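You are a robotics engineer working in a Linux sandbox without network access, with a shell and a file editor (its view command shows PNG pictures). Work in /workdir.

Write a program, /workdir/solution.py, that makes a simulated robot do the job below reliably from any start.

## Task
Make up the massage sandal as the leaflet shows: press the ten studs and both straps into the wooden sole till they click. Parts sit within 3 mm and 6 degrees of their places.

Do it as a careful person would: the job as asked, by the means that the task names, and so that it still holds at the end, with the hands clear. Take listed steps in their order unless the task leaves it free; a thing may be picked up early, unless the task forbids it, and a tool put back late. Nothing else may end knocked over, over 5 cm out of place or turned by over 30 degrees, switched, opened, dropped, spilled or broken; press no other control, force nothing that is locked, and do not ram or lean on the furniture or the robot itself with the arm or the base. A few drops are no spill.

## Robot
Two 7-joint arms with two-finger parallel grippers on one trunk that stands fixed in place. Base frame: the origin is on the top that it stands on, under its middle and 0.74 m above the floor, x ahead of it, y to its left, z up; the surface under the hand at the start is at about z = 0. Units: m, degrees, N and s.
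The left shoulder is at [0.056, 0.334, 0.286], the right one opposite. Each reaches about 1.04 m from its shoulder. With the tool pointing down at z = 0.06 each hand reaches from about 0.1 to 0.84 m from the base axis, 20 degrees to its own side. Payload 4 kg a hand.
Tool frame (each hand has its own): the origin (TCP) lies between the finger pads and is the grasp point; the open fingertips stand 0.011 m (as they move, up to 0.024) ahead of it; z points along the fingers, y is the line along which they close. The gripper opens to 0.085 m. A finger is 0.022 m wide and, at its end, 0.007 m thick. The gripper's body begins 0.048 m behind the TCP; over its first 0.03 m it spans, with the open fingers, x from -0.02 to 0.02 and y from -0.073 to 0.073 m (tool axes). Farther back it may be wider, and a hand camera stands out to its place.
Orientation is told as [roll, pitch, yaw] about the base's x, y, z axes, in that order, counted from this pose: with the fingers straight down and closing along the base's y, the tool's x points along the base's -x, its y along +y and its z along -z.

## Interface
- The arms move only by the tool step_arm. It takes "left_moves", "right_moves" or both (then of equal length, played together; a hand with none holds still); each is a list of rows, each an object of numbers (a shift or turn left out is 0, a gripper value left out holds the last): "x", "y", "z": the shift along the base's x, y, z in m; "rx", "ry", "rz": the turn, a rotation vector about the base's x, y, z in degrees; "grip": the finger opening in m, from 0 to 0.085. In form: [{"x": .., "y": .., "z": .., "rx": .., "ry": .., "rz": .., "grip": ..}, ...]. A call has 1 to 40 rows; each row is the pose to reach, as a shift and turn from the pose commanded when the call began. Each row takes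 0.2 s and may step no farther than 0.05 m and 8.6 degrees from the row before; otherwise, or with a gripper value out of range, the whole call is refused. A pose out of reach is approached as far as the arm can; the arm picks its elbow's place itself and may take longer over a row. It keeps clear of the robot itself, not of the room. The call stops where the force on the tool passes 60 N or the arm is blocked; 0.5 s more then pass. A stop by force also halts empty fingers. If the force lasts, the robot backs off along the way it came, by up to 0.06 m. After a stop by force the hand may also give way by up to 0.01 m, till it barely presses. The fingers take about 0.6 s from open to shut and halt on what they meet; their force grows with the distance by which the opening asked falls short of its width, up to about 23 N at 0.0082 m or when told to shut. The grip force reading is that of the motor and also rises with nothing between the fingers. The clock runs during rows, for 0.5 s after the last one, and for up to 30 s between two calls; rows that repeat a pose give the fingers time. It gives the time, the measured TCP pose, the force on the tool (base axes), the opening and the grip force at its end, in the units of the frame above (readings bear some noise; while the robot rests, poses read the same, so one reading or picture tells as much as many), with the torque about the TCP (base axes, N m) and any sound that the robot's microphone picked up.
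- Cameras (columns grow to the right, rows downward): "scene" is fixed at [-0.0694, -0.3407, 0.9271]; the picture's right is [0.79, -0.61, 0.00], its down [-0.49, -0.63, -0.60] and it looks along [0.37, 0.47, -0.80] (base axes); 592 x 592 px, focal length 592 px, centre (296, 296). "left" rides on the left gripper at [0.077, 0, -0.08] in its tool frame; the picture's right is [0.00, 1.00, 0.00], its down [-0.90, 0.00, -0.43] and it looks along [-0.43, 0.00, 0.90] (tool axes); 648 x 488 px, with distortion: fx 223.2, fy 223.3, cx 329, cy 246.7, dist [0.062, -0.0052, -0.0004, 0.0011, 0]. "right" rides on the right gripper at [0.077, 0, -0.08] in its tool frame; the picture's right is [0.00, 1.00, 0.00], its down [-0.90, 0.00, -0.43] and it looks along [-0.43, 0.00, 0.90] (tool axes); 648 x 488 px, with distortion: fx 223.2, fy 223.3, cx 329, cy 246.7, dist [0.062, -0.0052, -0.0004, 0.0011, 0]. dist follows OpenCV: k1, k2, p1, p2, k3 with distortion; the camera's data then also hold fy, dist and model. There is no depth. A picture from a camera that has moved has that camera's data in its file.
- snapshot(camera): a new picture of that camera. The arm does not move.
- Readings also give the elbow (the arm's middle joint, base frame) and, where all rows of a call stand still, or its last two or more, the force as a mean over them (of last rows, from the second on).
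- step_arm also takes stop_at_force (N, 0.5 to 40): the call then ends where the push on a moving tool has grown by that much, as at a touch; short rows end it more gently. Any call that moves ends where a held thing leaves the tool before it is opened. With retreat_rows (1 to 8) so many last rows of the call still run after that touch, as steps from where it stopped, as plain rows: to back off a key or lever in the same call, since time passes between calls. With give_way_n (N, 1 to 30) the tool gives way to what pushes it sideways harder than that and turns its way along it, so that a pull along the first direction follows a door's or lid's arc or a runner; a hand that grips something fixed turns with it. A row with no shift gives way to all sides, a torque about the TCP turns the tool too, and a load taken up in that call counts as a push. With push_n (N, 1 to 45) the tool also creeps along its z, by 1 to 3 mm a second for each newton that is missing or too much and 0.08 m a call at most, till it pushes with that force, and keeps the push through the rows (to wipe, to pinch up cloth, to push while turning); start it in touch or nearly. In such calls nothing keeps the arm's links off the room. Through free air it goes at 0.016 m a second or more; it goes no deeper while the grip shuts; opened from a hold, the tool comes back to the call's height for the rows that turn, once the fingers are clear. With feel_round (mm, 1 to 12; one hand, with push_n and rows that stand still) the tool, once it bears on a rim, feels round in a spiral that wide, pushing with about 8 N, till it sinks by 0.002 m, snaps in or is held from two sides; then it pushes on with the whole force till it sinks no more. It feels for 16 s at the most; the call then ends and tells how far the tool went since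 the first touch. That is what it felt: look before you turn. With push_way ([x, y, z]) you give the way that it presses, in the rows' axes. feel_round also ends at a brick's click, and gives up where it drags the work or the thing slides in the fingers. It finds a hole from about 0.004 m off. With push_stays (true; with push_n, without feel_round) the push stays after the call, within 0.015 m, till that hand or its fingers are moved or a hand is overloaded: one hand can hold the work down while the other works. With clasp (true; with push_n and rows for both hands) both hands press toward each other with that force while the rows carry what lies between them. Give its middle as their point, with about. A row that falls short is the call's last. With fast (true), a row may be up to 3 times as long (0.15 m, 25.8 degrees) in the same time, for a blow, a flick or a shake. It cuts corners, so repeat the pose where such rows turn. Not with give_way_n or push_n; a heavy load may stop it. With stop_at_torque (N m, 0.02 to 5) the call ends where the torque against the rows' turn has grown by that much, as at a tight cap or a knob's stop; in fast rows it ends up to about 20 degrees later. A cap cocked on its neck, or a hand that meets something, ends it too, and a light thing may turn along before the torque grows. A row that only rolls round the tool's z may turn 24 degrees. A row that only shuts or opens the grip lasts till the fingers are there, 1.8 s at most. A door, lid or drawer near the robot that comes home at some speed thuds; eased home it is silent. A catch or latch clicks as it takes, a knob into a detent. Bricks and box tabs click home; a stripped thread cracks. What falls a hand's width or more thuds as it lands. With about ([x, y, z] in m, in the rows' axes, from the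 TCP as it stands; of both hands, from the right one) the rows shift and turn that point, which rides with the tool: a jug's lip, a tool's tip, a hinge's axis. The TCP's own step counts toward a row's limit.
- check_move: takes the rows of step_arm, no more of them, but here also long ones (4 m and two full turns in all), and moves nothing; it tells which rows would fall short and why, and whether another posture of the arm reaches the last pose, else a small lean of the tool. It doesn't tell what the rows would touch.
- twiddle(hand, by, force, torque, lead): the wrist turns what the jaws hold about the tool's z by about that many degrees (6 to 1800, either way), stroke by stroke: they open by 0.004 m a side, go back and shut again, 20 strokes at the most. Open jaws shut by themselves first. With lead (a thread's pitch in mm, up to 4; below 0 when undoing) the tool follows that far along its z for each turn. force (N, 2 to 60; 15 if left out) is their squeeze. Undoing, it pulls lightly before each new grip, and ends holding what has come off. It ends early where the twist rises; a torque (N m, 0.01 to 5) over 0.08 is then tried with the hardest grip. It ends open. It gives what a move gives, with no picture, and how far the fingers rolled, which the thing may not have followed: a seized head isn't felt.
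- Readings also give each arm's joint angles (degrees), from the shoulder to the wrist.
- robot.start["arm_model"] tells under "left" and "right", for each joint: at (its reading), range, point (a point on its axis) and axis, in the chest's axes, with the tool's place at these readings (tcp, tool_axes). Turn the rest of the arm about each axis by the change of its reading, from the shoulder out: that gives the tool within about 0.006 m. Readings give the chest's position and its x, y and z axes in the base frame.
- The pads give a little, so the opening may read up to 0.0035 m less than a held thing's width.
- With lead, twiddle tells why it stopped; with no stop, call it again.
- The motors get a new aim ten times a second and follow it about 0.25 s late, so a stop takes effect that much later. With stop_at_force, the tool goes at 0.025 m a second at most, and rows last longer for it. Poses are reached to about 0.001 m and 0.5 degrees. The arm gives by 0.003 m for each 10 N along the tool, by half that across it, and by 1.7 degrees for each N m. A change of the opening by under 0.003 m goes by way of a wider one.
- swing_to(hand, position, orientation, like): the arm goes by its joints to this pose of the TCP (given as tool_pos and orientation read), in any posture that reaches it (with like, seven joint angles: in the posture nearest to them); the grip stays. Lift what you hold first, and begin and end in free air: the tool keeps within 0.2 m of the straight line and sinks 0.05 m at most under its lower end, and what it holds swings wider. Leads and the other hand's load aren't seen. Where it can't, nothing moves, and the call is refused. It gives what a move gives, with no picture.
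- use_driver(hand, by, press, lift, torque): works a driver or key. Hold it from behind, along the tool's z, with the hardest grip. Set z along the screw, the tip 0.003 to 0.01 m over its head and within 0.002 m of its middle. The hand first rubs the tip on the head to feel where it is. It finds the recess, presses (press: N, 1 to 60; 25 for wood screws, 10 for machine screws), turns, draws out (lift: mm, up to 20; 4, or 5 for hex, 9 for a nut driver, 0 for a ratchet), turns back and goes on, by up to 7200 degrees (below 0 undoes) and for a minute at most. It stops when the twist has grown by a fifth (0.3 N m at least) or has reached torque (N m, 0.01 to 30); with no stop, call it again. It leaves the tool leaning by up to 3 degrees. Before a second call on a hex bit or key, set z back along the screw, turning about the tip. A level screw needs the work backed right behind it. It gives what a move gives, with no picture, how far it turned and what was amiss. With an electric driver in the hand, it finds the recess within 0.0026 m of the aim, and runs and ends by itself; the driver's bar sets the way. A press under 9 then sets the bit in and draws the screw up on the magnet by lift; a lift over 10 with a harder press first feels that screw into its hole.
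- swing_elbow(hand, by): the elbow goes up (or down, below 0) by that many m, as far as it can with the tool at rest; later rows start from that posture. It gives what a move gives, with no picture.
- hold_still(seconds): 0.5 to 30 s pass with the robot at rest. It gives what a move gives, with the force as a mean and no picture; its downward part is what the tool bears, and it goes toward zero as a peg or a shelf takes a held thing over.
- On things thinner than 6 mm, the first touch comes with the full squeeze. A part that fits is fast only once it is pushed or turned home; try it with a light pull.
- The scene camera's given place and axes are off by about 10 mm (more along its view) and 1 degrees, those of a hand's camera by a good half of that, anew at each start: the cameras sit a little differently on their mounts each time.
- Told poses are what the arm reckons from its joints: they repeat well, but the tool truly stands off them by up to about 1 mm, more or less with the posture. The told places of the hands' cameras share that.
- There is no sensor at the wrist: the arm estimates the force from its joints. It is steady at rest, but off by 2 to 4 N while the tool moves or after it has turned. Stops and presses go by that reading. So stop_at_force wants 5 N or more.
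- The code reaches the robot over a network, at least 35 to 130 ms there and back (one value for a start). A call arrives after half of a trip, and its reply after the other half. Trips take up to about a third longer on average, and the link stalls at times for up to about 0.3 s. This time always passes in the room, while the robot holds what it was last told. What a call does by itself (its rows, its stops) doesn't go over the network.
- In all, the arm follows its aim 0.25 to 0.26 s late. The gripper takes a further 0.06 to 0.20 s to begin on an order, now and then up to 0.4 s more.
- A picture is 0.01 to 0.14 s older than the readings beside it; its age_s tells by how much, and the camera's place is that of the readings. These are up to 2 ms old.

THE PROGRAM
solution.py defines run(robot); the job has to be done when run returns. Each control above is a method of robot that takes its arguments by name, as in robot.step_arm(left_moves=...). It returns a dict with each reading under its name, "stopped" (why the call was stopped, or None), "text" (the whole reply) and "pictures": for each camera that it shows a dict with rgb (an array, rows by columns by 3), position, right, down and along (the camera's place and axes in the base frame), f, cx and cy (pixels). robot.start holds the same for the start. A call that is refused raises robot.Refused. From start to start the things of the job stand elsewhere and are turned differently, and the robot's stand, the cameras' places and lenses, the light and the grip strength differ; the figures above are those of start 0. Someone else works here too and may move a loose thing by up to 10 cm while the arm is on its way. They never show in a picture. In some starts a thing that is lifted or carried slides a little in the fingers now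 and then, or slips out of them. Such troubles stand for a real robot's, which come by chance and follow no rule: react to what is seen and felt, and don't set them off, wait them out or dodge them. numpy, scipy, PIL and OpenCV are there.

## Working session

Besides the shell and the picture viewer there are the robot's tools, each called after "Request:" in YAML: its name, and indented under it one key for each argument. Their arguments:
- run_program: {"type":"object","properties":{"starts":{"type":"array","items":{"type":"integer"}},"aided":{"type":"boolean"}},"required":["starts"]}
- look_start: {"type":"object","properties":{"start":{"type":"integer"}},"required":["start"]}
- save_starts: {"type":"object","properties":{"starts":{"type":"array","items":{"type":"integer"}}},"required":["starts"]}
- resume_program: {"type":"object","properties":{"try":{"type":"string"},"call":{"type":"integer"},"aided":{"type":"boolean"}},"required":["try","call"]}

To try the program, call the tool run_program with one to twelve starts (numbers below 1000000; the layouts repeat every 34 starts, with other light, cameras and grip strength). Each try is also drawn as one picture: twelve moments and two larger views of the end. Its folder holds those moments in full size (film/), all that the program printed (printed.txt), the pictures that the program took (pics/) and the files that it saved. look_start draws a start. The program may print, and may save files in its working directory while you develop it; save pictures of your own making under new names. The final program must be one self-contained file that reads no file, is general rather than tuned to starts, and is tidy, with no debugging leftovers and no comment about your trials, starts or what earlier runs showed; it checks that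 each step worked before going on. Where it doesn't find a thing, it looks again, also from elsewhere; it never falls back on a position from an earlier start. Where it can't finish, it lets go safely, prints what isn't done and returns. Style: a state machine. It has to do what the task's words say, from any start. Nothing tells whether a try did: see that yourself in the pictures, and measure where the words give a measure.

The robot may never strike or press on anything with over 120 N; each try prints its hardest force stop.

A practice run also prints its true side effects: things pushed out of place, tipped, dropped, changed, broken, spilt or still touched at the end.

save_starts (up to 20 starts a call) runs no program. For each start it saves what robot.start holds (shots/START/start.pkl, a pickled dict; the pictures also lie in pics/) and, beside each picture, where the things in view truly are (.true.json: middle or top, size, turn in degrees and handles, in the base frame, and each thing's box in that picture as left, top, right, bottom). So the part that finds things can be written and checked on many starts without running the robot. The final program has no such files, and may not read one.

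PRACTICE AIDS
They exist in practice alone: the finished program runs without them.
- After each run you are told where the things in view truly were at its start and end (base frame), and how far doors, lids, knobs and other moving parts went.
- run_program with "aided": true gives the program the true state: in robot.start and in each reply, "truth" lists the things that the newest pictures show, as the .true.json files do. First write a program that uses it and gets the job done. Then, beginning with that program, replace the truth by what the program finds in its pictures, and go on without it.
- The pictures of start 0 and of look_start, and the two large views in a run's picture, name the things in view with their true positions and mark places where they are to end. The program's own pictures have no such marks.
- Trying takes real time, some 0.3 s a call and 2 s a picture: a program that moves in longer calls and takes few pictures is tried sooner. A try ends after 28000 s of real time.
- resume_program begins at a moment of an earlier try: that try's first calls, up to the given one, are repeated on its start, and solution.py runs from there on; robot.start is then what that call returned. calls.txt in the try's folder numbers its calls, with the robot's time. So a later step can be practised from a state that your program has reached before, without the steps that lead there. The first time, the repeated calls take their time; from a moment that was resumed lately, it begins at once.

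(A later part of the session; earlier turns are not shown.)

Request:
run_program:
  starts: [126,127,128,129,136,138,140,146,149,152,153,154]

```text
start 126: the program ran to its end; ended at 1040 s after 473 calls; force stops 0; side effects: none; picture: runs/034_start126/film.png
truly, at the start (base frame, m): wooden sole middle [0.29, 0.178, 0.014], turned -80.0 degrees; red massage stud middle [0.318, -0.241, 0.012], turned -11.0 degrees; blue massage stud middle [0.144, 0.348, 0.012], turned 58.0 degrees; blue massage stud middle [0.156, 0.027, 0.012], turned -72.0 degrees; yellow massage stud middle [0.187, 0.388, 0.014], turned -51.0 degrees; yellow massage stud middle [0.256, 0.056, 0.007], turned 3.0 degrees; red massage stud middle [0.456, 0.358, 0.012], turned 139.0 degrees; red massage stud middle [0.369, 0.356, 0.02], turned 68.0 degrees; blue massage stud middle [0.397, 0.313, 0.012], turned -53.0 degrees; yellow massage stud middle [0.224, -0.048, 0.014], turned -21.0 degrees; brown instep strap middle [0.212, 0.628, 0.035], turned 89.0 degrees; black toe strap middle [0.231, -0.174, 0.013], turned 178.0 degrees; sandal parts board middle [0.336, -0.088, 0.009], turned -87.0 degrees; sandal leaflet middle [0.582, 0.112, 0.133], turned -93.0 degrees; sandal parts board middle [0.323, 0.455, 0.009], turned -90.0 degrees; upturned shoe middle [0.478, -0.33, 0.08], turned -90.0 degrees
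truly, at the end (base frame, m): wooden sole middle [0.288, 0.176, 0.014], turned -81.0 degrees; red massage stud middle [0.314, 0.142, 0.03], turned 16.0 degrees; blue massage stud middle [0.292, 0.25, 0.03], turned -12.0 degrees; yellow massage stud middle [0.277, 0.215, 0.032], turned 171.0 degrees; yellow massage stud middle [0.283, 0.175, 0.032], turned 174.0 degrees; red massage stud middle [0.273, 0.135, 0.03], turned 103.0 degrees; red massage stud middle [0.27, 0.28, 0.03], turned 103.0 degrees; blue massage stud middle [0.291, 0.073, 0.03], turned -84.0 degrees; yellow massage stud middle [0.325, 0.074, 0.032], turned -33.0 degrees; blue massage stud middle [0.259, 0.244, 0.03], turned 13.0 degrees; brown instep strap middle [0.283, 0.175, 0.053], turned -81.0 degrees; black toe strap middle [0.301, 0.108, 0.046], turned -81.0 degrees; cream tray middle [0.183, 0.935, 0.018], turned -90.0 degrees; sandal parts board middle [0.323, 0.455, 0.009], turned -90.0 degrees
408 INSPECT: the blue part is not where it was seen
1040 The sandal is made up.
rss 245 MB cpu 159

start 127: the program ran to its end; ended at 639 s after 290 calls; force stops 0; side effects: none; picture: runs/034_start127/film.png
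truly, at the start (base frame, m): wooden sole middle [0.33, 0.185, 0.014], turned -88.0 degrees; red massage stud middle [0.529, -0.079, 0.012], turned 26.0 degrees; blue massage stud middle [0.487, 0.48, 0.012], turned -81.0 degrees; blue massage stud middle [0.219, 0.039, 0.012], turned 79.0 degrees; yellow massage stud middle [0.433, 0.286, 0.014], turned 104.0 degrees; yellow massage stud middle [0.454, -0.118, 0.014], turned -165.0 degrees; red massage stud middle [0.197, 0.124, 0.012], turned 131.0 degrees; red massage stud middle [0.366, 0.555, 0.02], turned -3.0 degrees; blue massage stud middle [0.369, 0.005, 0.02], turned 58.0 degrees; yellow massage stud middle [0.43, 0.183, 0.014], turned 91.0 degrees; blue massage stud middle [0.243, 0.323, 0.012], turned 51.0 degrees; brown instep strap middle [0.151, 0.473, 0.035], turned -170.0 degrees; black toe strap middle [0.193, -0.141, 0.028], turned 33.0 degrees; sandal parts board middle [0.323, -0.095, 0.009], turned -90.0 degrees; sandal leaflet middle [0.608, 0.23, 0.133], turned -85.0 degrees; sandal parts board middle [0.323, 0.455, 0.009], turned -90.0 degrees
truly, at the end (base frame, m): wooden sole middle [0.328, 0.185, 0.014], turned -89.0 degrees; red massage stud middle [0.307, 0.147, 0.03], turned 43.0 degrees; blue massage stud middle [0.317, 0.083, 0.03], turned -124.0 degrees; blue massage stud middle [0.309, 0.257, 0.03], turned 108.0 degrees; yellow massage stud middle [0.323, 0.225, 0.032], turned 5.0 degrees; yellow massage stud middle [0.351, 0.079, 0.032], turned -95.0 degrees; red massage stud middle [0.325, 0.291, 0.03], turned 175.0 degrees; red massage stud middle [0.349, 0.148, 0.03], turned -54.0 degrees; yellow massage stud middle [0.323, 0.185, 0.032], turned 153.0 degrees; blue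 massage stud middle [0.343, 0.258, 0.03], turned 3.0 degrees; brown instep strap middle [0.323, 0.185, 0.053], turned 92.0 degrees; black toe strap middle [0.331, 0.116, 0.046], turned 91.0 degrees; sandal parts board middle [0.323, 0.455, 0.009], turned -90.0 degrees
639 The sandal is made up.
rss 214 MB cpu 66

start 128: the program ran to its end; ended at 766 s after 328 calls; force stops 0; side effects: none; picture: runs/034_start128/film.png
truly, at the start (base frame, m): wooden sole middle [0.312, 0.19, 0.014], turned -80.0 degrees; red massage stud middle [0.369, -0.201, 0.012], turned -29.0 degrees; blue massage stud middle [0.463, 0.508, 0.012], turned 100.0 degrees; blue massage stud middle [0.208, -0.161, 0.012], turned -66.0 degrees; yellow massage stud middle [0.426, -0.079, 0.014], turned 126.0 degrees; red massage stud middle [0.187, 0.166, 0.012], turned 157.0 degrees; red massage stud middle [0.456, 0.404, 0.012], turned -136.0 degrees; blue massage stud middle [0.477, -0.074, 0.012], turned -96.0 degrees; yellow massage stud middle [0.195, 0.122, 0.014], turned 98.0 degrees; blue massage stud middle [0.421, 0.481, 0.012], turned 146.0 degrees; black toe strap middle [0.191, -0.049, 0.028], turned -1.0 degrees; sandal parts board middle [0.323, -0.095, 0.009], turned -90.0 degrees; sandal parts board middle [0.323, 0.455, 0.009], turned -90.0 degrees; sandal leaflet middle [0.602, 0.146, 0.133], turned -89.0 degrees; upturned shoe middle [0.478, -0.33, 0.08], turned -90.0 degrees
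truly, at the end (base frame, m): wooden sole middle [0.31, 0.189, 0.014], turned -80.0 degrees; red massage stud middle [0.296, 0.148, 0.03], turned -144.0 degrees; blue massage stud middle [0.28, 0.257, 0.03], turned 135.0 degrees; blue massage stud middle [0.313, 0.263, 0.03], turned 26.0 degrees; yellow massage stud middle [0.298, 0.228, 0.032], turned -124.0 degrees; yellow massage stud middle [0.349, 0.088, 0.032], turned 168.0 degrees; red massage stud middle [0.291, 0.293, 0.03], turned -84.0 degrees; red massage stud middle [0.337, 0.155, 0.03], turned 121.0 degrees; yellow massage stud middle [0.305, 0.188, 0.032], turned 44.0 degrees; blue massage stud middle [0.315, 0.086, 0.03], turned 7.0 degrees; brown instep strap middle [0.305, 0.188, 0.053], turned -80.0 degrees; black toe strap middle [0.324, 0.122, 0.046], turned 101.0 degrees; sandal parts board middle [0.323, 0.455, 0.009], turned -90.0 degrees
303 PICK: the fingers met something on their way to the blue part
766 The sandal is made up.
rss 207 MB cpu 96

start 129: the program ran to its end; ended at 897 s after 403 calls; force stops 0; side effects: none; picture: runs/034_start129/film.png
truly, at the start (base frame, m): wooden sole middle [0.329, 0.199, 0.014], turned -95.0 degrees; red massage stud middle [0.436, -0.029, 0.012], turned 138.0 degrees; blue massage stud middle [0.183, 0.431, 0.012], turned -168.0 degrees; blue massage stud middle [0.433, -0.21, 0.012], turned -8.0 degrees; yellow massage stud middle [0.434, 0.263, 0.014], turned 17.0 degrees; yellow massage stud middle [0.226, 0.179, 0.014], turned 107.0 degrees; red massage stud middle [0.463, 0.457, 0.012], turned -173.0 degrees; red massage stud middle [0.237, 0.24, 0.012], turned -122.0 degrees; blue massage stud middle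 [0.234, 0.105, 0.012], turned 62.0 degrees; yellow massage stud middle [0.405, 0.009, 0.014], turned 41.0 degrees; blue massage stud middle [0.434, 0.307, 0.012], turned 141.0 degrees; brown instep strap middle [0.447, 0.574, 0.018], turned 38.0 degrees; black toe strap middle [0.145, 0.036, 0.028], turned 174.0 degrees; sandal parts board middle [0.323, -0.095, 0.009], turned -90.0 degrees; sandal leaflet middle [0.615, 0.178, 0.133], turned -91.0 degrees; upturned shoe middle [0.478, -0.33, 0.08], turned -90.0 degrees
truly, at the end (base frame, m): wooden sole middle [0.329, 0.2, 0.014], turned -95.0 degrees; red massage stud middle [0.337, 0.306, 0.03], turned -129.0 degrees; blue massage stud middle [0.351, 0.271, 0.03], turned 46.0 degrees; blue massage stud middle [0.325, 0.131, 0.03], turned -21.0 degrees; yellow massage stud middle [0.34, 0.092, 0.032], turned 12.0 degrees; red massage stud middle [0.304, 0.164, 0.03], turned -138.0 degrees; red massage stud middle [0.346, 0.161, 0.03], turned 145.0 degrees; blue massage stud middle [0.317, 0.273, 0.03], turned 124.0 degrees; yellow massage stud middle [0.324, 0.201, 0.032], turned 21.0 degrees; blue massage stud middle [0.307, 0.1, 0.03], turned -136.0 degrees; brown instep strap middle [0.324, 0.201, 0.053], turned 85.0 degrees; black toe strap middle [0.325, 0.131, 0.046], turned 85.0 degrees; cream tray middle [0.183, 0.935, 0.018], turned -90.0 degrees; sandal parts board middle [0.328, 0.463, 0.009], turned -96.0 degrees
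172 PICK: the red part is not in the fingers as it should be
897 The sandal is made up.
rss 241 MB cpu 107

start 136: the program ran to its end; ended at 921 s after 384 calls; force stops 0; side effects: none; picture: runs/034_start136/film.png
truly, at the start (base frame, m): wooden sole middle [0.371, 0.142, 0.014], turned -105.0 degrees; red massage stud middle [0.127, 0.083, 0.012], turned -23.0 degrees; blue massage stud middle [0.21, 0.061, 0.012], turned 50.0 degrees; blue massage stud middle [0.211, -0.151, 0.012], turned 89.0 degrees; yellow massage stud middle [0.213, 0.099, 0.014], turned 4.0 degrees; yellow massage stud middle [0.197, -0.113, 0.014], turned 87.0 degrees; red massage stud middle [0.442, 0.551, 0.012], turned 123.0 degrees; red massage stud middle [0.207, 0.267, 0.012], turned 117.0 degrees; blue massage stud middle [0.313, -0.245, 0.02], turned -169.0 degrees; yellow massage stud middle [0.438, -0.042, 0.014], turned 0.0 degrees; blue massage stud middle [0.224, 0.332, 0.012], turned -5.0 degrees; brown instep strap middle [0.196, 0.408, 0.035], turned 155.0 degrees; black toe strap middle [0.441, -0.202, 0.013], turned 178.0 degrees; sandal leaflet middle [0.595, 0.105, 0.133], turned -91.0 degrees; sandal parts board middle [0.323, -0.145, 0.009], turned -90.0 degrees; upturned shoe middle [0.478, -0.38, 0.08], turned -90.0 degrees
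truly, at the end (base frame, m): wooden sole middle [0.369, 0.141, 0.014], turned -105.0 degrees; red massage stud middle [0.338, 0.11, 0.03], turned 26.0 degrees; blue massage stud middle [0.371, 0.216, 0.03], turned 128.0 degrees; blue massage stud middle [0.33, 0.046, 0.03], turned 33.0 degrees; yellow massage stud middle [0.365, 0.143, 0.032], turned 3.0 degrees; yellow massage stud middle [0.375, 0.181, 0.032], turned 132.0 degrees; red massage stud middle [0.379, 0.099, 0.03], turned -24.0 degrees; red massage stud middle [0.396, 0.244, 0.03], turned -87.0 degrees; blue massage stud middle [0.357, 0.087, 0.036], turned -18.0 degrees; yellow massage stud middle [0.361, 0.033, 0.032], turned -40.0 degrees; blue massage stud middle [0.404, 0.207, 0.03], turned -84.0 degrees; brown instep strap middle [0.365, 0.143, 0.053], turned 76.0 degrees; black toe strap middle [0.353, 0.074, 0.046], turned -105.0 degrees
426 CARRY: the left arm did not get through: stopped in row 13 (left hand): the held thing left the tool; the comm
603 The blue part is down to its full depth, but was not heard to click.
920 The sandal is made up.
rss 211 MB cpu 108

start 138: the program ran to its end; ended at 699 s after 308 calls; force stops 0; side effects: none; picture: runs/034_start138/film.png
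truly, at the start (base frame, m): wooden sole middle [0.318, 0.188, 0.014], turned -91.0 degrees; red massage stud middle [0.48, -0.188, 0.012], turned -178.0 degrees; blue massage stud middle [0.212, 0.299, 0.012], turned -53.0 degrees; blue massage stud middle [0.432, 0.101, 0.012], turned -109.0 degrees; yellow massage stud middle [0.207, 0.354, 0.014], turned -155.0 degrees; yellow massage stud middle [0.334, -0.202, 0.014], turned -45.0 degrees; red massage stud middle [0.226, 0.135, 0.012], turned -152.0 degrees; red massage stud middle [0.476, 0.417, 0.012], turned 102.0 degrees; blue massage stud middle [0.292, -0.203, 0.012], turned 83.0 degrees; yellow massage stud middle [0.21, 0.054, 0.014], turned 158.0 degrees; blue massage stud middle [0.272, 0.624, 0.012], turned -88.0 degrees; brown instep strap middle [0.141, 0.456, 0.035], turned 105.0 degrees; black toe strap middle [0.198, -0.179, 0.028], turned 167.0 degrees; sandal parts board middle [0.34, -0.079, 0.009], turned -85.0 degrees; sandal leaflet middle [0.604, 0.143, 0.133], turned -85.0 degrees; upturned shoe middle [0.478, -0.33, 0.08], turned -90.0 degrees
truly, at the end (base frame, m): wooden sole middle [0.316, 0.188, 0.014], turned -91.0 degrees; red massage stud middle [0.336, 0.15, 0.03], turned 151.0 degrees; blue massage stud middle [0.299, 0.261, 0.03], turned 73.0 degrees; blue massage stud middle [0.317, 0.119, 0.03], turned -43.0 degrees; yellow massage stud middle [0.335, 0.081, 0.032], turned -111.0 degrees; red massage stud middle [0.317, 0.294, 0.03], turned -162.0 degrees; red massage stud middle [0.294, 0.151, 0.03], turned 70.0 degrees; blue massage stud middle [0.333, 0.26, 0.03], turned 90.0 degrees; yellow massage stud middle [0.311, 0.189, 0.032], turned -116.0 degrees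; blue massage stud middle [0.301, 0.087, 0.03], turned -124.0 degrees; brown instep strap middle [0.311, 0.189, 0.053], turned 89.0 degrees; black toe strap middle [0.317, 0.119, 0.046], turned -91.0 degrees; cream tray middle [0.183, 0.935, 0.018], turned -90.0 degrees; sandal parts board middle [0.323, 0.455, 0.009], turned -90.0 degrees
698 The sandal is made up.
rss 215 MB cpu 71

start 140: the program ran to its end; ended at 1005 s after 440 calls; force stops 0; side effects: none; picture: runs/034_start140/film.png
truly, at the start (base frame, m): wooden sole middle [0.279, 0.149, 0.014], turned -94.0 degrees; red massage stud middle [0.439, -0.279, 0.012], turned 44.0 degrees; blue massage stud middle [0.179, 0.081, 0.012], turned 73.0 degrees; blue massage stud middle [0.174, -0.089, 0.012], turned 80.0 degrees; yellow massage stud middle [0.347, 0.541, 0.014], turned -94.0 degrees; yellow massage stud middle [0.143, -0.019, 0.014], turned -107.0 degrees; red massage stud middle [0.198, 0.522, 0.012], turned 54.0 degrees; red massage stud middle [0.161, 0.234, 0.012], turned 178.0 degrees; blue massage stud middle [0.111, -0.104, 0.012], turned 86.0 degrees; yellow massage stud middle [0.103, -0.007, 0.014], turned -159.0 degrees; blue massage stud middle [0.135, 0.052, 0.012], turned 122.0 degrees; brown instep strap middle [0.14, 0.361, 0.035], turned 177.0 degrees; black toe strap middle [0.135, -0.236, 0.028], turned -164.0 degrees; upturned shoe middle [0.428, -0.38, 0.08], turned -90.0 degrees; sandal parts board middle [0.273, -0.145, 0.009], turned -90.0 degrees; sandal parts board middle [0.273, 0.405, 0.009], turned -90.0 degrees
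truly, at the end (base frame, m): wooden sole middle [0.278, 0.15, 0.014], turned -94.0 degrees; red massage stud middle [0.254, 0.114, 0.03], turned -80.0 degrees; blue massage stud middle [0.3, 0.221, 0.03], turned -139.0 degrees; blue massage stud middle [0.257, 0.049, 0.03], turned 162.0 degrees; yellow massage stud middle [0.273, 0.15, 0.032], turned -84.0 degrees; red massage stud middle [0.295, 0.111, 0.03], turned 160.0 degrees; red massage stud middle [0.285, 0.256, 0.03], turned -140.0 degrees; blue massage stud middle [0.266, 0.223, 0.03], turned 118.0 degrees; yellow massage stud middle [0.29, 0.042, 0.032], turned 38.0 degrees; blue massage stud middle [0.274, 0.081, 0.03], turned 171.0 degrees; brown instep strap middle [0.273, 0.15, 0.053], turned -94.0 degrees; black toe strap middle [0.274, 0.081, 0.046], turned -94.0 degrees; cream tray middle [0.133, 0.885, 0.018], turned -90.0 degrees
485 INSPECT: the yellow part is not where it was seen
1004 The sandal is made up.
rss 243 MB cpu 123

start 146: the program ran to its end; ended at 808 s after 371 calls; force stops 0; side effects: none; picture: runs/034_start146/film.png
truly, at the start (base frame, m): wooden sole middle [0.253, 0.098, 0.014], turned -5.0 degrees; red massage stud middle [0.114, -0.128, 0.012], turned -129.0 degrees; blue massage stud middle [0.068, 0.439, 0.012], turned 145.0 degrees; blue massage stud middle [0.267, -0.006, 0.012], turned 42.0 degrees; yellow massage stud middle [0.392, 0.006, 0.014], turned 124.0 degrees; red massage stud middle [0.186, 0.541, 0.012], turned 111.0 degrees; red massage stud middle [0.4, 0.279, 0.012], turned -82.0 degrees; blue massage stud middle [0.388, 0.221, 0.012], turned 125.0 degrees; yellow massage stud middle [0.411, -0.27, 0.014],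 turned -95.0 degrees; blue massage stud middle [0.357, 0.538, 0.012], turned 65.0 degrees; brown instep strap middle [0.216, 0.25, 0.035], turned -140.0 degrees; black toe strap middle [0.176, -0.248, 0.028], turned -159.0 degrees; sandal leaflet middle [0.539, 0.045, 0.133], turned -94.0 degrees; sandal parts board middle [0.273, -0.133, 0.009], turned -91.0 degrees; sandal parts board middle [0.273, 0.405, 0.009], turned -90.0 degrees; upturned shoe middle [0.428, -0.38, 0.08], turned -90.0 degrees
truly, at the end (base frame, m): wooden sole middle [0.251, 0.097, 0.014], turned -5.0 degrees; red massage stud middle [0.291, 0.114, 0.03], turned 81.0 degrees; blue massage stud middle [0.32, 0.092, 0.03], turned -118.0 degrees; yellow massage stud middle [0.211, 0.096, 0.032], turned -173.0 degrees; yellow massage stud middle [0.36, 0.107, 0.032], turned -82.0 degrees; red massage stud middle [0.287, 0.072, 0.03], turned -165.0 degrees; yellow massage stud middle [0.251, 0.092, 0.032], turned 170.0 degrees; blue massage stud middle [0.351, 0.074, 0.03], turned -147.0 degrees; brown instep strap middle [0.251, 0.092, 0.053], turned -6.0 degrees; black toe strap middle [0.32, 0.092, 0.046], turned 175.0 degrees
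808 The sandal is made up.
rss 246 MB cpu 87

start 149: the program ran to its end; ended at 758 s after 331 calls; force stops 0; side effects: none; picture: runs/034_start149/film.png
truly, at the start (base frame, m): wooden sole middle [0.318, 0.18, 0.014], turned -90.0 degrees; red massage stud middle [0.432, 0.074, 0.012], turned -81.0 degrees; blue massage stud middle [0.428, 0.265, 0.012], turned -17.0 degrees; blue massage stud middle [0.494, -0.058, 0.012], turned -161.0 degrees; yellow massage stud middle [0.218, 0.168, 0.014], turned -153.0 degrees; yellow massage stud middle [0.209, -0.072, 0.014], turned 108.0 degrees; red massage stud middle [0.398, 0.338, 0.012], turned 24.0 degrees; red massage stud middle [0.434, 0.159, 0.012], turned 36.0 degrees; blue massage stud middle [0.143, 0.042, 0.012], turned 50.0 degrees; yellow massage stud middle [0.168, -0.087, 0.014], turned -15.0 degrees; blue massage stud middle [0.225, 0.59, 0.012], turned -173.0 degrees; brown instep strap middle [0.155, 0.312, 0.035], turned -22.0 degrees; black toe strap middle [0.346, -0.173, 0.036], turned -89.0 degrees; sandal leaflet middle [0.606, 0.247, 0.133], turned -97.0 degrees; sandal parts board middle [0.345, -0.115, 0.009], turned -89.0 degrees; upturned shoe middle [0.478, -0.33, 0.08], turned -90.0 degrees
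truly, at the end (base frame, m): wooden sole middle [0.317, 0.18, 0.014], turned -90.0 degrees; red massage stud middle [0.295, 0.142, 0.03], turned 47.0 degrees; blue massage stud middle [0.318, 0.111, 0.03], turned 53.0 degrees; blue massage stud middle [0.303, 0.078, 0.03], turned -157.0 degrees; yellow massage stud middle [0.312, 0.18, 0.032], turned 136.0 degrees; yellow massage stud middle [0.337, 0.073, 0.032], turned 88.0 degrees; red massage stud middle [0.317, 0.286, 0.03], turned -76.0 degrees; red massage stud middle [0.337, 0.142, 0.03], turned 96.0 degrees; blue massage stud middle [0.333, 0.252, 0.03], turned -49.0 degrees; blue massage stud middle [0.299, 0.252, 0.03], turned 24.0 degrees; brown instep strap middle [0.312, 0.18, 0.053], turned 90.0 degrees; black toe strap middle [0.318, 0.111, 0.046], turned -90.0 degrees; cream tray middle [0.183, 0.935, 0.018], turned -90.0 degrees; sandal parts board middle [0.323, 0.455, 0.009], turned -90.0 degrees
180 INSERT: the red part is not in the fingers as it should be
757 The sandal is made up.
rss 222 MB cpu 95

start 152: the program ran to its end; ended at 728 s after 313 calls; force stops 0; side effects: none; picture: runs/034_start152/film.png
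truly, at the start (base frame, m): wooden sole middle [0.309, 0.175, 0.014], turned -90.0 degrees; red massage stud middle [0.418, -0.005, 0.019], turned 140.0 degrees; blue massage stud middle [0.194, 0.405, 0.012], turned -155.0 degrees; blue massage stud middle [0.228, -0.149, 0.02], turned 112.0 degrees; yellow massage stud middle [0.424, 0.52, 0.014], turned 35.0 degrees; yellow massage stud middle [0.526, -0.059, 0.014], turned 96.0 degrees; red massage stud middle [0.296, 0.59, 0.012], turned 69.0 degrees; red massage stud middle [0.209, 0.207, 0.012], turned 157.0 degrees; blue massage stud middle [0.194, -0.137, 0.012], turned 9.0 degrees; yellow massage stud middle [0.399, 0.059, 0.014], turned -98.0 degrees; blue massage stud middle [0.207, 0.338, 0.012], turned -104.0 degrees; brown instep strap middle [0.174, 0.51, 0.018], turned 117.0 degrees; black toe strap middle [0.384, -0.192, 0.028], turned 112.0 degrees; sandal leaflet middle [0.57, 0.204, 0.133], turned -91.0 degrees; sandal parts board middle [0.323, 0.455, 0.009], turned -90.0 degrees; sandal parts board middle [0.323, -0.095, 0.009], turned -90.0 degrees
truly, at the end (base frame, m): wooden sole middle [0.308, 0.176, 0.014], turned -90.0 degrees; red massage stud middle [0.286, 0.138, 0.03], turned -178.0 degrees; blue massage stud middle [0.289, 0.248, 0.03], turned 159.0 degrees; blue massage stud middle [0.294, 0.074, 0.03], turned -13.0 degrees; yellow massage stud middle [0.302, 0.216, 0.032], turned -43.0 degrees; yellow massage stud middle [0.328, 0.069, 0.032], turned -36.0 degrees; red massage stud middle [0.328, 0.138, 0.03], turned -26.0 degrees; red massage stud middle [0.306, 0.282, 0.03], turned -86.0 degrees; blue massage stud middle [0.309, 0.107, 0.03], turned -83.0 degrees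; yellow massage stud middle [0.303, 0.176, 0.032], turned -155.0 degrees; blue massage stud middle [0.323, 0.248, 0.03], turned 158.0 degrees; brown instep strap middle [0.303, 0.176, 0.053], turned -90.0 degrees; black toe strap middle [0.309, 0.107, 0.046], turned 90.0 degrees; sandal parts board middle [0.323, 0.455, 0.009], turned -90.0 degrees
727 The sandal is made up.
rss 222 MB cpu 70

start 153: the program ran to its end; ended at 676 s after 300 calls; force stops 0; side effects: none; picture: runs/034_start153/film.png
truly, at the start (base frame, m): wooden sole middle [0.318, 0.18, 0.014], turned -90.0 degrees; blue massage stud middle [0.479, 0.408, 0.012], turned -77.0 degrees; blue massage stud middle [0.233, 0.244, 0.012], turned 103.0 degrees; yellow massage stud middle [0.222, 0.378, 0.014], turned 32.0 degrees; yellow massage stud middle [0.399, 0.159, 0.014], turned -75.0 degrees; red massage stud middle [0.337, 0.607, 0.012], turned 87.0 degrees; red massage stud middle [0.222, 0.497, 0.012], turned -99.0 degrees; blue massage stud middle [0.423, -0.084, 0.02], turned 63.0 degrees; yellow massage stud middle [0.397, 0.215, 0.014], turned 158.0 degrees; blue massage stud middle [0.439, 0.173, 0.012], turned -7.0 degrees; brown instep strap middle [0.435, 0.29, 0.035], turned -24.0 degrees; black toe strap middle [0.336, -0.224, 0.013], turned 108.0 degrees; sandal parts board middle [0.323, 0.455, 0.009], turned -90.0 degrees; sandal parts board middle [0.323, -0.095, 0.009], turned -102.0 degrees; sandal leaflet middle [0.601, 0.14, 0.133], turned -91.0 degrees; upturned shoe middle [0.478, -0.33, 0.08], turned -90.0 degrees
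truly, at the end (base frame, m): wooden sole middle [0.318, 0.18, 0.014], turned -90.0 degrees; red massage stud middle [0.317, 0.286, 0.03], turned 12.0 degrees; blue massage stud middle [0.304, 0.078, 0.03], turned 39.0 degrees; blue massage stud middle [0.334, 0.252, 0.03], turned -33.0 degrees; yellow massage stud middle [0.313, 0.22, 0.032], turned -59.0 degrees; yellow massage stud middle [0.338, 0.073, 0.032], turned -108.0 degrees; red massage stud middle [0.338, 0.142, 0.03], turned 71.0 degrees; red massage stud middle [0.296, 0.142, 0.03], turned -114.0 degrees; blue massage stud middle [0.3, 0.252, 0.03], turned 156.0 degrees; yellow massage stud middle [0.313, 0.18, 0.032], turned 172.0 degrees; blue massage stud middle [0.319, 0.111, 0.03], turned 54.0 degrees; brown instep strap middle [0.313, 0.18, 0.053], turned 90.0 degrees; black toe strap middle [0.319, 0.111, 0.046], turned -90.0 degrees; cream tray middle [0.183, 0.935, 0.018], turned -90.0 degrees; sandal parts board middle [0.323, 0.455, 0.009], turned -90.0 degrees
676 The sandal is made up.
rss 215 MB cpu 76

start 154: the program ran to its end; ended at 1367 s after 621 calls; force stops 0; side effects: none; picture: runs/034_start154/film.png
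truly, at the start (base frame, m): wooden sole middle [0.324, 0.196, 0.014], turned -90.0 degrees; red massage stud middle [0.469, -0.158, 0.012], turned 7.0 degrees; blue massage stud middle [0.23, 0.363, 0.02], turned 112.0 degrees; blue massage stud middle [0.192, -0.148, 0.012], turned 151.0 degrees; yellow massage stud middle [0.238, 0.093, 0.014], turned -131.0 degrees; yellow massage stud middle [0.445, -0.054, 0.014], turned 78.0 degrees; red massage stud middle [0.197, 0.52, 0.012], turned 142.0 degrees; red massage stud middle [0.235, 0.259, 0.012], turned 18.0 degrees; blue massage stud middle [0.407, 0.249, 0.012], turned -152.0 degrees; yellow massage stud middle [0.206, 0.014, 0.014], turned 129.0 degrees; blue massage stud middle [0.196, 0.472, 0.012], turned 53.0 degrees; brown instep strap middle [0.331, 0.64, 0.035], turned 126.0 degrees; black toe strap middle [0.463, -0.219, 0.028], turned 88.0 degrees; sandal parts board middle [0.323, -0.095, 0.009], turned -90.0 degrees; sandal leaflet middle [0.589, 0.082, 0.133], turned -92.0 degrees; sandal parts board middle [0.323, 0.455, 0.009], turned -90.0 degrees
truly, at the end (base frame, m): wooden sole middle [0.324, 0.197, 0.014], turned -91.0 degrees; red massage stud middle [0.302, 0.16, 0.03], turned 98.0 degrees; blue massage stud middle [0.341, 0.269, 0.03], turned 36.0 degrees; blue massage stud middle [0.309, 0.095, 0.03], turned -12.0 degrees; yellow massage stud middle [0.32, 0.237, 0.032], turned 64.0 degrees; yellow massage stud middle [0.343, 0.09, 0.032], turned -69.0 degrees; red massage stud middle [0.324, 0.303, 0.03], turned 103.0 degrees; red massage stud middle [0.344, 0.159, 0.03], turned 154.0 degrees; yellow massage stud middle [0.319, 0.197, 0.032], turned -141.0 degrees; blue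 massage stud middle [0.307, 0.269, 0.03], turned 24.0 degrees; brown instep strap middle [0.319, 0.197, 0.053], turned 89.0 degrees; black toe strap middle [0.324, 0.128, 0.046], turned -91.0 degrees; sandal parts board middle [0.323, 0.455, 0.009], turned -90.0 degrees
190 APPROACH: the red part is no longer where it was
423 INSPECT: the red part is not where it was seen
1367 The sandal is made up.
rss 248 MB cpu 201
```

```bash
cd /workdir; for d in runs/034_*; do echo -n "$d $(grep -c 'heard: snap' $d/log.txt); "; done; echo; cat dev/lg.sh; dev/lg.sh 034_start136 405 640 170
```

```text
runs/034_start126 12; runs/034_start127 12; runs/034_start128 12; runs/034_start129 12; runs/034_start136 11; runs/034_start138 12; runs/034_start140 12; runs/034_start146 12; runs/034_start149 12; runs/034_start152 12; runs/034_start153 12; runs/034_start154 12; 
#!/bin/bash
# lg.sh run t0 t1 [width]
awk -v a=$2 -v b=$3 '$1+0>=a && $1+0<=b' /workdir/runs/$1/log.txt | sed -e "s/'hardest press[^']*',\? \?//; s/'stops so far[^']*',\? \?//; s/  */ /g; s/; the commanded.*//" | cut -c1-${4:-210}
 408.4 #159 r 24 [189.8, -729.4, 320.0] err [-0.4, 0.4, -0.3] 0.2 F [-3.3, 5.0, 2.0] gap 23.6 j3 54 
 408.4 route l [189.8, 729.4, 320.0] -> [211.3, -151.6, 86.2] [[211.0, -152.0, 216.0]] cpu 0.3
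 416.3 #160 l 34 [211.3, -151.6, 86.2] err [0.0, -0.3, 0.0] 0.2 F [-4.3, 0.8, 0.3] gap 28.9 j3 -22 
 417.1 #161 l 1 [211.3, -151.6, 86.2] err [0.4, -0.3, 0.5] 0.3 F [-3.2, -0.5, -0.1] gap 28.9 j3 -22 
 417.1 pic 48 left approach 
 417.1 likeness 0.88 1 
 417.1 part blue [211.2, -150.4, 12.5] tilt 0 az 0 yaw 1 floor 0.0
 417.1 == pick m48 5
 420.5 #163 l 4 [211.2, -150.4, 36.2] err [0.4, -0.3, 0.5] 0.3 F [-2.2, 0.1, -0.4] gap 28.9 j3 -20 stop_a=10 
 421.5 #164 l 1 [211.2, -150.4, 36.2] err [0.4, -0.3, 0.5] 0.3 F [-1.8, -0.3, 0.4] gap 15.6 j3 -20 
 423.2 #165 l 5 [211.2, -150.4, 86.2] err [0.5, -0.7, 0.9] 0.3 F [-0.3, -0.8, -0.2] gap 15.6 j3 -23 
 423.2 == carry m49 5
 426.5 #166 l 34 [352.0, 66.7, 103.8] err [-77.7, -156.8, -10.1] 179.4 F [2.0, 0.9, 0.8] gap 0.0 j3 0 ['stopped in row 13 (left hand): the held thing left the tool
 426.5 !!! CARRY: the left arm did not get through: stopped in row 13 (left hand): the held thing left the tool
 426.5 == recover m50 5
 427.5 #167 l 1 [274.3, -90.1, 93.7] err [-0.6, -0.1, 0.2] 0.1 F [1.8, 0.9, -0.1] gap 0.0 j3 0 
 428.8 #168 l 1 [274.3, -90.1, 93.7] err [-0.6, -0.1, 0.2] 0.1 F [1.9, 0.7, 0.3] gap 8.0 j3 0 
 431.6 #169 l 3 [274.2, -90.3, 143.7] err [-0.8, -0.1, 0.6] 0.1 F [-0.4, -1.2, -0.1] gap 8.0 j3 -1 stop_a=10 
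 431.6 == survey m51 5
 438.9 #170 l 33 [192.7, 617.3, 320.0] err [-0.8, 0.1, -0.2] 0.3 F [-1.2, -0.7, -0.9] gap 8.0 j3 76 
 438.9 pic 49 left survey 
 444.0 #172 l 16 [442.7, 477.3, 320.0] err [-0.3, -0.4, -0.3] 0.2 F [1.6, 0.9, -1.1] gap 85.1 j3 46 
 444.0 pic 50 left survey 
 449.5 #174 l 21 [222.7, 67.3, 320.0] err [-1.3, 0.6, -0.0] 0.3 F [-0.2, -1.0, 0.0] gap 85.1 j3 20 
 449.5 pic 51 left survey 
 453.8 #176 l 16 [422.7, 217.3, 320.0] err [-0.6, 0.3, 0.1] 0.4 F [0.6, -0.5, -1.7] gap 85.1 j3 39 
 453.8 pic 52 left survey 
 459.2 #178 l 21 [482.7, 537.3, 320.0] err [-0.1, -0.2, -0.2] 0.4 F [0.8, 0.2, -0.2] gap 85.1 j3 26 
 459.2 pic 53 left survey 
 462.3 #180 l 10 [302.7, 577.3, 320.0] err [-1.0, 0.0, 0.2] 0.1 F [1.2, 0.8, -0.7] gap 85.1 j3 42 
 462.3 pic 54 left survey 
 464.9 #182 l 7 [189.8, 729.4, 320.0] err [-0.9, 0.5, -0.1] 0.5 F [0.2, 0.3, -0.1] gap 85.1 j3 53 
 466.3 #183 elbow raised [58.6, 14.4, -5.8] None
 471.6 #184 r 23 [322.7, -422.7, 320.0] err [-0.6, 0.1, -0.3] 0.3 F [-3.9, 2.7, 1.9] gap 85.1 j3 26 
 471.6 pic 55 right survey 
 476.3 #186 r 18 [442.7, -222.7, 320.0] err [-0.2, 0.0, 0.0] 0.2 F [-4.8, 2.4, 1.7] gap 85.1 j3 11 
 476.3 pic 56 right survey 
 479.1 #188 r 8 [422.7, -2.7, 320.0] err [-0.5, 1.1, -0.4] 0.2 F [-5.1, 3.5, 1.6] gap 85.1 j3 4 
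 479.1 pic 57 right survey 
 482.8 #190 r 13 [222.7, -122.7, 320.0] err [-0.5, 0.2, -0.7] 0.0 F [-2.7, 3.5, 1.7] gap 85.1 j3 -9 
 482.8 pic 58 right survey 
 486.8 #192 r 14 [232.7, 47.3, 320.0] err [-0.2, 0.4, -0.2] 0.2 F [0.0, 1.8, 1.8] gap 85.1 j3 -18 
 486.8 pic 59 right survey 
 490.1 #194 r 11 [482.7, -222.7, 320.0] err [0.2, -0.6, 0.3] 0.2 F [-1.1, 1.3, 1.1] gap 85.1 j3 -2 
 490.1 pic 60 right survey 
 490.1 == take_stock m52 5
 490.1 sole 60 ([369.7, 139.9], -105.5, 9, 2)
 490.1 found brown [195.5, 408.0, 35.2] tilt 0 az 0 yaw 65 floor 0.0
 490.1 found yellow [437.5, -42.7, 13.7] tilt 0 az 0 yaw 2 floor -0.0
 490.1 found blue [311.9, -247.9, 20.5] tilt 0 az 0 yaw -23 floor 8.0
 490.1 found black [442.0, -203.1, 13.0] tilt 90 az -7 yaw 83 floor -0.0
 490.1 found yellow [196.5, -114.3, 13.7] tilt 0 az 0 yaw -36 floor 0.0
 490.1 found yellow [212.8, 98.6, 13.7] tilt 0 az 0 yaw 13 floor 0.0
 490.1 found blue [249.3, -117.7, 30.5] tilt 0 az 0 yaw -11 floor 18.0
 490.1 boards [[323.8, -145.1, 9.0], [324.0, 404.2, 9.0]] tall [([572.2, 104.7, 133.0], [430.0, 313.0, 14.0]), ([592.2, 104.4, 2.0], [420.0, 194.0, 4.0]), ([633.2, 103.8,
 490.1 == choose m53 5
 490.1 == inspect m54 5
 520.0 #196 r 9 [448.6, -214.6, 90.5] err [-0.7, -0.2, -0.2] 0.4 F [-2.1, 1.4, 1.6] gap 85.1 j3 8 
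 520.0 pic 61 right inspect 
 520.0 route r [448.6, -214.6, 90.5] -> [282.4, -418.9, 130.5] [[449.0, -215.0, 221.0], [282.0, -419.0, 180.0]] cpu 0.2
 526.6 #198 r 26 [282.4, -418.9, 130.5] err [-0.2, 0.2, -0.5] 0.2 F [-5.3, 4.4, 2.3] gap 85.1 j3 39 
 526.6 pic 62 right inspect 
 526.6 likeness 0.91 2 
 526.6 part blue [311.5, -248.1, 20.1] tilt 18 az 46 yaw 46 floor 7.4
 526.6 == make_plan m55 5
 526.6 plan right c2.8 w16/29 a15 lean 5>15 IN cpu 2.0
 526.6 == approach m56 5
 526.6 route r [282.4, -418.9, 130.5] -> [321.0, -243.5, 94.5] [[282.0, -419.0, 180.0], [308.0, -222.0, 235.0]] cpu 0.4
 537.1 #200 r 31 [321.0, -243.5, 94.5] err [0.1, -0.2, -0.6] 0.3 F [-2.5, 1.7, 1.3] gap 29.3 j3 23 
 537.1 pic 63 right approach 
 537.1 likeness 0.80 1 
 537.1 part blue [312.3, -247.0, 20.1] tilt 18 az 46 yaw 46 floor 7.4
 537.1 == pick m57 5
 540.4 #202 r 3 [317.4, -242.0, 44.7] err [-0.4, -0.2, -0.0] 0.3 F [-1.5, 0.2, 0.4] gap 29.3 j3 16 stop_a=10 
 541.5 #203 r 1 [317.4, -242.0, 44.7] err [-0.4, -0.1, -0.0] 0.3 F [-1.2, 0.1, 1.2] gap 16.0 j3 16 
 543.1 #204 r 5 [317.4, -242.0, 94.7] err [0.1, -0.2, 0.3] 0.2 F [0.8, 0.7, 0.5] gap 16.0 j3 23 
 543.1 == carry m58 5
 543.1 route r [317.4, -242.0, 94.7] -> [353.1, 74.4, 106.1] [[317.0, -242.0, 145.0]] cpu 0.1
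 550.1 #205 r 31 [353.1, 74.4, 106.1] err [-0.3, -0.7, 0.1] 0.1 F [-2.7, 2.8, 0.7] gap 16.0 j3 -21 
 550.1 pic 64 right carry 
 550.1 sole 64 ([370.1, 139.3], -105.4, 11, 2)
 550.1 == insert m59 5
 553.0 #207 r 3 [353.5, 73.8, 71.1] err [0.2, -0.5, 0.0] 0.2 F [0.3, -1.2, -1.7] gap 16.0 j3 -20 stop_a=10 
 559.1 #208 r 3 [353.5, 73.8, 71.1] err [1.9, 8.4, -13.4] 0.5 F [0.1, -2.6, 1.0] gap 15.6 j3 -20 push_n=15 feel_r=4 ['the right tool went since the first touch: [0.0015, 
 560.0 #209 r 1 [355.4, 82.2, 57.7] err [0.0, 0.1, 0.0] 0.0 F [-0.4, -2.6, 0.0] gap 15.6 j3 -20 
 561.2 #210 r 3 [355.4, 82.2, 57.7] err [0.2, 1.1, -4.2] 0.2 F [-2.8, -4.9, 18.9] gap 15.6 j3 -20 push_n=25 
 562.1 #211 r 1 [355.6, 83.3, 53.5] err [0.0, -0.1, 0.1] 0.1 F [-0.6, -2.0, 9.0] gap 15.6 j3 -20 
 563.8 #212 r 1 [355.6, 83.3, 53.5] err [0.1, -0.2, -0.2] 0.2 F [1.2, -1.9, -0.5] gap 23.6 j3 -20 
 565.5 #213 r 5 [358.8, 95.3, 101.9] err [0.0, -1.0, -4.7] 0.2 F [-0.3, -1.8, -1.4] gap 23.6 j3 -20 
 565.5 == confirm m60 5
 565.5 pic 65 right confirm 
 565.5 sole 65 ([370.1, 139.5], -105.5, 8, 2)
 565.5 seated
 565.5 == choose m61 5
 565.5 == press m62 5
 567.3 #215 r 1 [358.8, 94.3, 97.2] err [0.0, -0.2, -0.2] 0.0 F [-0.2, -1.7, -1.4] gap 0.0 j3 -20 
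 569.0 #216 r 5 [353.3, 73.2, 117.0] err [-0.6, -0.2, 0.1] 0.4 F [0.4, -2.7, -1.2] gap 0.0 j3 -24 
 569.0 pic 66 right press 
 569.0 sole 66 ([370.2, 139.3], -105.5, 10, 2)
 571.7 #218 r 3 [353.4, 73.1, 82.0] err [-0.8, -0.5, -0.1] 0.3 F [1.4, 2.1, 1.2] gap 0.0 j3 -22 stop_a=10 
 572.7 #219 r 2 [353.4, 73.1, 82.0] err [0.2, 0.0, 0.2] 0.2 F [1.3, 1.8, 1.8] gap 0.0 j3 -23 
 575.2 #220 r 9 [353.4, 73.1, 67.0] err [1.4, 1.1, 2.3] 0.2 F [0.7, -2.1, 5.4] gap 0.0 j3 -22 stop_a=10 
 576.4 #221 r 3 [354.8, 74.2, 69.3] err [2.0, 4.5, -1.2] 1.0 F [2.3, 0.2, 18.8] gap 0.0 j3 -22 push_n=22 
 577.3 #222 r 1 [356.8, 78.7, 68.1] err [-0.8, -0.6, 0.0] 0.3 F [2.0, 0.3, 14.6] gap 0.0 j3 -22 
 578.9 #223 r 5 [356.5, 77.8, 118.1] err [-2.5, -5.1, -6.9] 1.2 F [1.3, -1.6, -2.7] gap 0.0 j3 -24 
 578.9 == confirm m63 5
 578.9 pic 67 right confirm 
 578.9 sole 67 ([370.2, 139.5], -105.5, 10, 2)
 578.9 seated
 578.9 == choose m64 5
 578.9 == press m65 5
 580.3 #225 r 1 [354.0, 72.7, 111.2] err [-0.1, 0.1, -0.4] 0.0 F [1.8, -1.7, -2.2] gap 0.0 j3 -24 
 581.6 #226 r 3 [353.4, 73.2, 117.0] err [0.2, 0.4, -0.3] 0.2 F [0.4, -2.1, -1.8] gap 0.0 j3 -24 
 581.6 pic 68 right press 
 581.6 sole 68 ([370.2, 139.3], -105.5, 10, 2)
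 584.4 #228 r 3 [353.4, 73.0, 82.0] err [-0.6, 0.4, -0.5] 0.2 F [-0.8, 2.7, 1.7] gap 0.0 j3 -22 stop_a=10 
 585.5 #229 r 2 [353.4, 73.0, 82.0] err [0.7, 0.2, -0.1] 0.5 F [-1.3, 2.0, 1.3] gap 0.0 j3 -22 
 587.9 #230 r 9 [353.4, 73.0, 67.0] err [-0.1, -0.2, 0.1] 0.5 F [0.8, -1.4, 1.0] gap 0.0 j3 -22 stop_a=10 
 589.1 #231 r 3 [353.4, 73.0, 67.0] err [1.3, 0.9, -1.2] 1.0 F [-1.6, -5.8, 19.7] gap 0.0 j3 -21 push_n=22 
 590.0 #232 r 1 [354.7, 73.9, 65.8] err [-0.3, 0.0, 0.2] 0.1 F [0.7, -1.2, 10.0] gap 0.0 j3 -21 
 591.6 #233 r 5 [354.2, 73.3, 115.8] err [-1.0, -2.0, -5.3] 0.6 F [1.0, -0.6, -0.3] gap 0.0 j3 -23 
 591.6 == confirm m66 5
 591.6 pic 69 right confirm 
 591.6 sole 69 ([370.1, 139.5], -105.5, 10, 2)
 591.6 seated
 591.6 == choose m67 5
 591.6 == press m68 5
 593.0 #235 r 1 [353.2, 71.3, 110.5] err [-0.2, -0.1, -0.2] 0.0 F [1.6, -0.7, -0.5] gap 0.0 j3 -23 
 594.3 #236 r 3 [353.3, 73.3, 117.0] err [-0.3, 0.6, 0.4] 0.2 F [1.4, -1.3, -0.6] gap 0.0 j3 -24 
 594.3 pic 70 right press 
 594.3 sole 70 ([370.2, 139.4], -105.5, 10, 2)
 597.0 #238 r 3 [353.4, 73.1, 82.0] err [-0.3, 0.3, -0.3] 0.2 F [1.0, -1.1, 0.5] gap 0.0 j3 -22 stop_a=10 
 599.5 #239 r 9 [353.4, 73.1, 67.0] err [0.1, 0.2, 0.5] 0.2 F [-0.3, 1.5, 0.2] gap 0.0 j3 -22 stop_a=10 
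 600.7 #240 r 3 [353.4, 73.1, 67.0] err [1.4, 1.6, -1.1] 0.5 F [-0.7, -2.8, 19.5] gap 0.0 j3 -22 push_n=22 
 601.5 #241 r 1 [354.8, 74.7, 65.9] err [-0.4, -0.1, 0.3] 0.1 F [1.3, 1.9, 8.0] gap 0.0 j3 -22 
 603.2 #242 r 5 [354.6, 74.3, 115.9] err [-1.9, -2.6, -5.1] 0.7 F [0.0, 0.1, 1.0] gap 0.0 j3 -23 
 603.2 !!! The blue part is down to its full depth, but was not heard to click.
 603.2 == confirm m69 5
 603.2 pic 71 right confirm 
 603.2 sole 71 ([370.1, 139.5], -105.5, 10, 2)
 603.2 seated
 603.2 == choose m70 5
 603.2 == inspect m71 6
 606.0 #244 r 8 [384.3, -157.2, 100.5] err [0.1, 0.3, -0.2] 0.3 F [-0.6, 1.0, -1.8] gap 0.0 j3 -29 
 606.0 pic 72 right inspect 
 607.7 #246 elbow raised [28.8, -50.3, -4.6] None
 611.2 #247 r 14 [288.8, 17.3, 100.5] err [-0.1, 0.4, 0.3] 0.4 F [5.2, -2.0, -0.6] gap 0.0 j3 -44 
 611.2 pic 73 right inspect 
 611.2 likeness 0.78 2 
 611.2 part blue [249.8, -118.0, 30.5] tilt 0 az 0 yaw 12 floor 18.0
 611.2 == make_plan m72 6
 611.2 plan right c0.7 w16/29 a0 lean 0>0 IN cpu 1.2
 611.2 == approach m73 6
 614.9 #249 elbow raised [40.1, -25.3, -3.5] None
 616.8 #250 r 6 [249.8, -118.0, 104.2] err [0.2, 0.1, -0.3] 0.4 F [3.3, -1.2, -1.4] gap 28.9 j3 -18 
 616.8 pic 74 right approach 
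 616.8 likeness 0.79 1 
 616.8 part blue [250.7, -117.3, 30.5] tilt 0 az 0 yaw 12 floor 18.0
 616.8 == pick m74 6
 620.1 #252 r 4 [250.7, -117.3, 54.2] err [-0.0, -0.7, 0.0] 0.4 F [1.0, 0.1, 0.7] gap 28.9 j3 -11 stop_a=10 
 621.4 #253 r 1 [250.7, -117.3, 54.2] err [0.1, -0.7, 0.1] 0.3 F [1.5, 0.0, 1.2] gap 16.0 j3 -11 
 623.1 #254 r 5 [250.7, -117.3, 104.2] err [0.3, 0.0, -0.1] 0.3 F [-0.2, -0.9, 2.2] gap 16.0 j3 -16 
 623.1 == carry m75 6
 627.0 #255 r 16 [330.2, 45.4, 104.2] err [0.0, -0.1, -0.7] 0.2 F [-3.7, 1.8, 0.0] gap 16.0 j3 12 
 627.0 pic 75 right carry 
 627.0 sole 75 ([370.3, 139.2], -105.5, 9, 2)
 627.0 == insert m76 6
 629.6 #257 r 3 [330.5, 45.1, 69.2] err [-0.1, -0.2, -0.4] 0.4 F [0.3, -0.6, 1.8] gap 16.0 j3 11 stop_a=10 
 632.2 #258 r 3 [330.5, 45.1, 69.2] err [0.0, 0.2, -15.5] 0.5 F [0.0, -0.4, 1.5] gap 16.0 j3 10 push_n=15 feel_r=4 ['the right tool went since the first touch: [-0.0001, 
 633.0 #259 r 1 [330.5, 45.3, 53.7] err [0.0, 0.0, 0.0] 0.0 F [-0.1, -0.5, 1.1] gap 16.0 j3 10 
 634.1 #260 r 1 [330.5, 45.3, 53.7] err [0.0, 0.0, -0.1] 0.0 F [0.6, -0.8, 0.7] gap 23.6 j3 10 
 635.7 #261 r 5 [330.5, 45.0, 103.7] err [-0.3, 0.2, 0.1] 0.0 F [0.6, 1.0, -0.9] gap 23.6 j3 11 
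 635.7 == confirm m77 6
 635.7 pic 76 right confirm 
 635.7 sole 76 ([370.1, 139.2], -105.4, 9, 3)
 635.7 seated
 635.7 == choose m78 6
 635.7 == inspect m79 7
 638.4 #263 r 7 [331.5, -153.8, 83.7] err [-0.1, -0.0, 0.1] 0.2 F [1.7, -1.1, -0.1] gap 23.6 j3 6 
 638.4 pic 77 right inspect 
```

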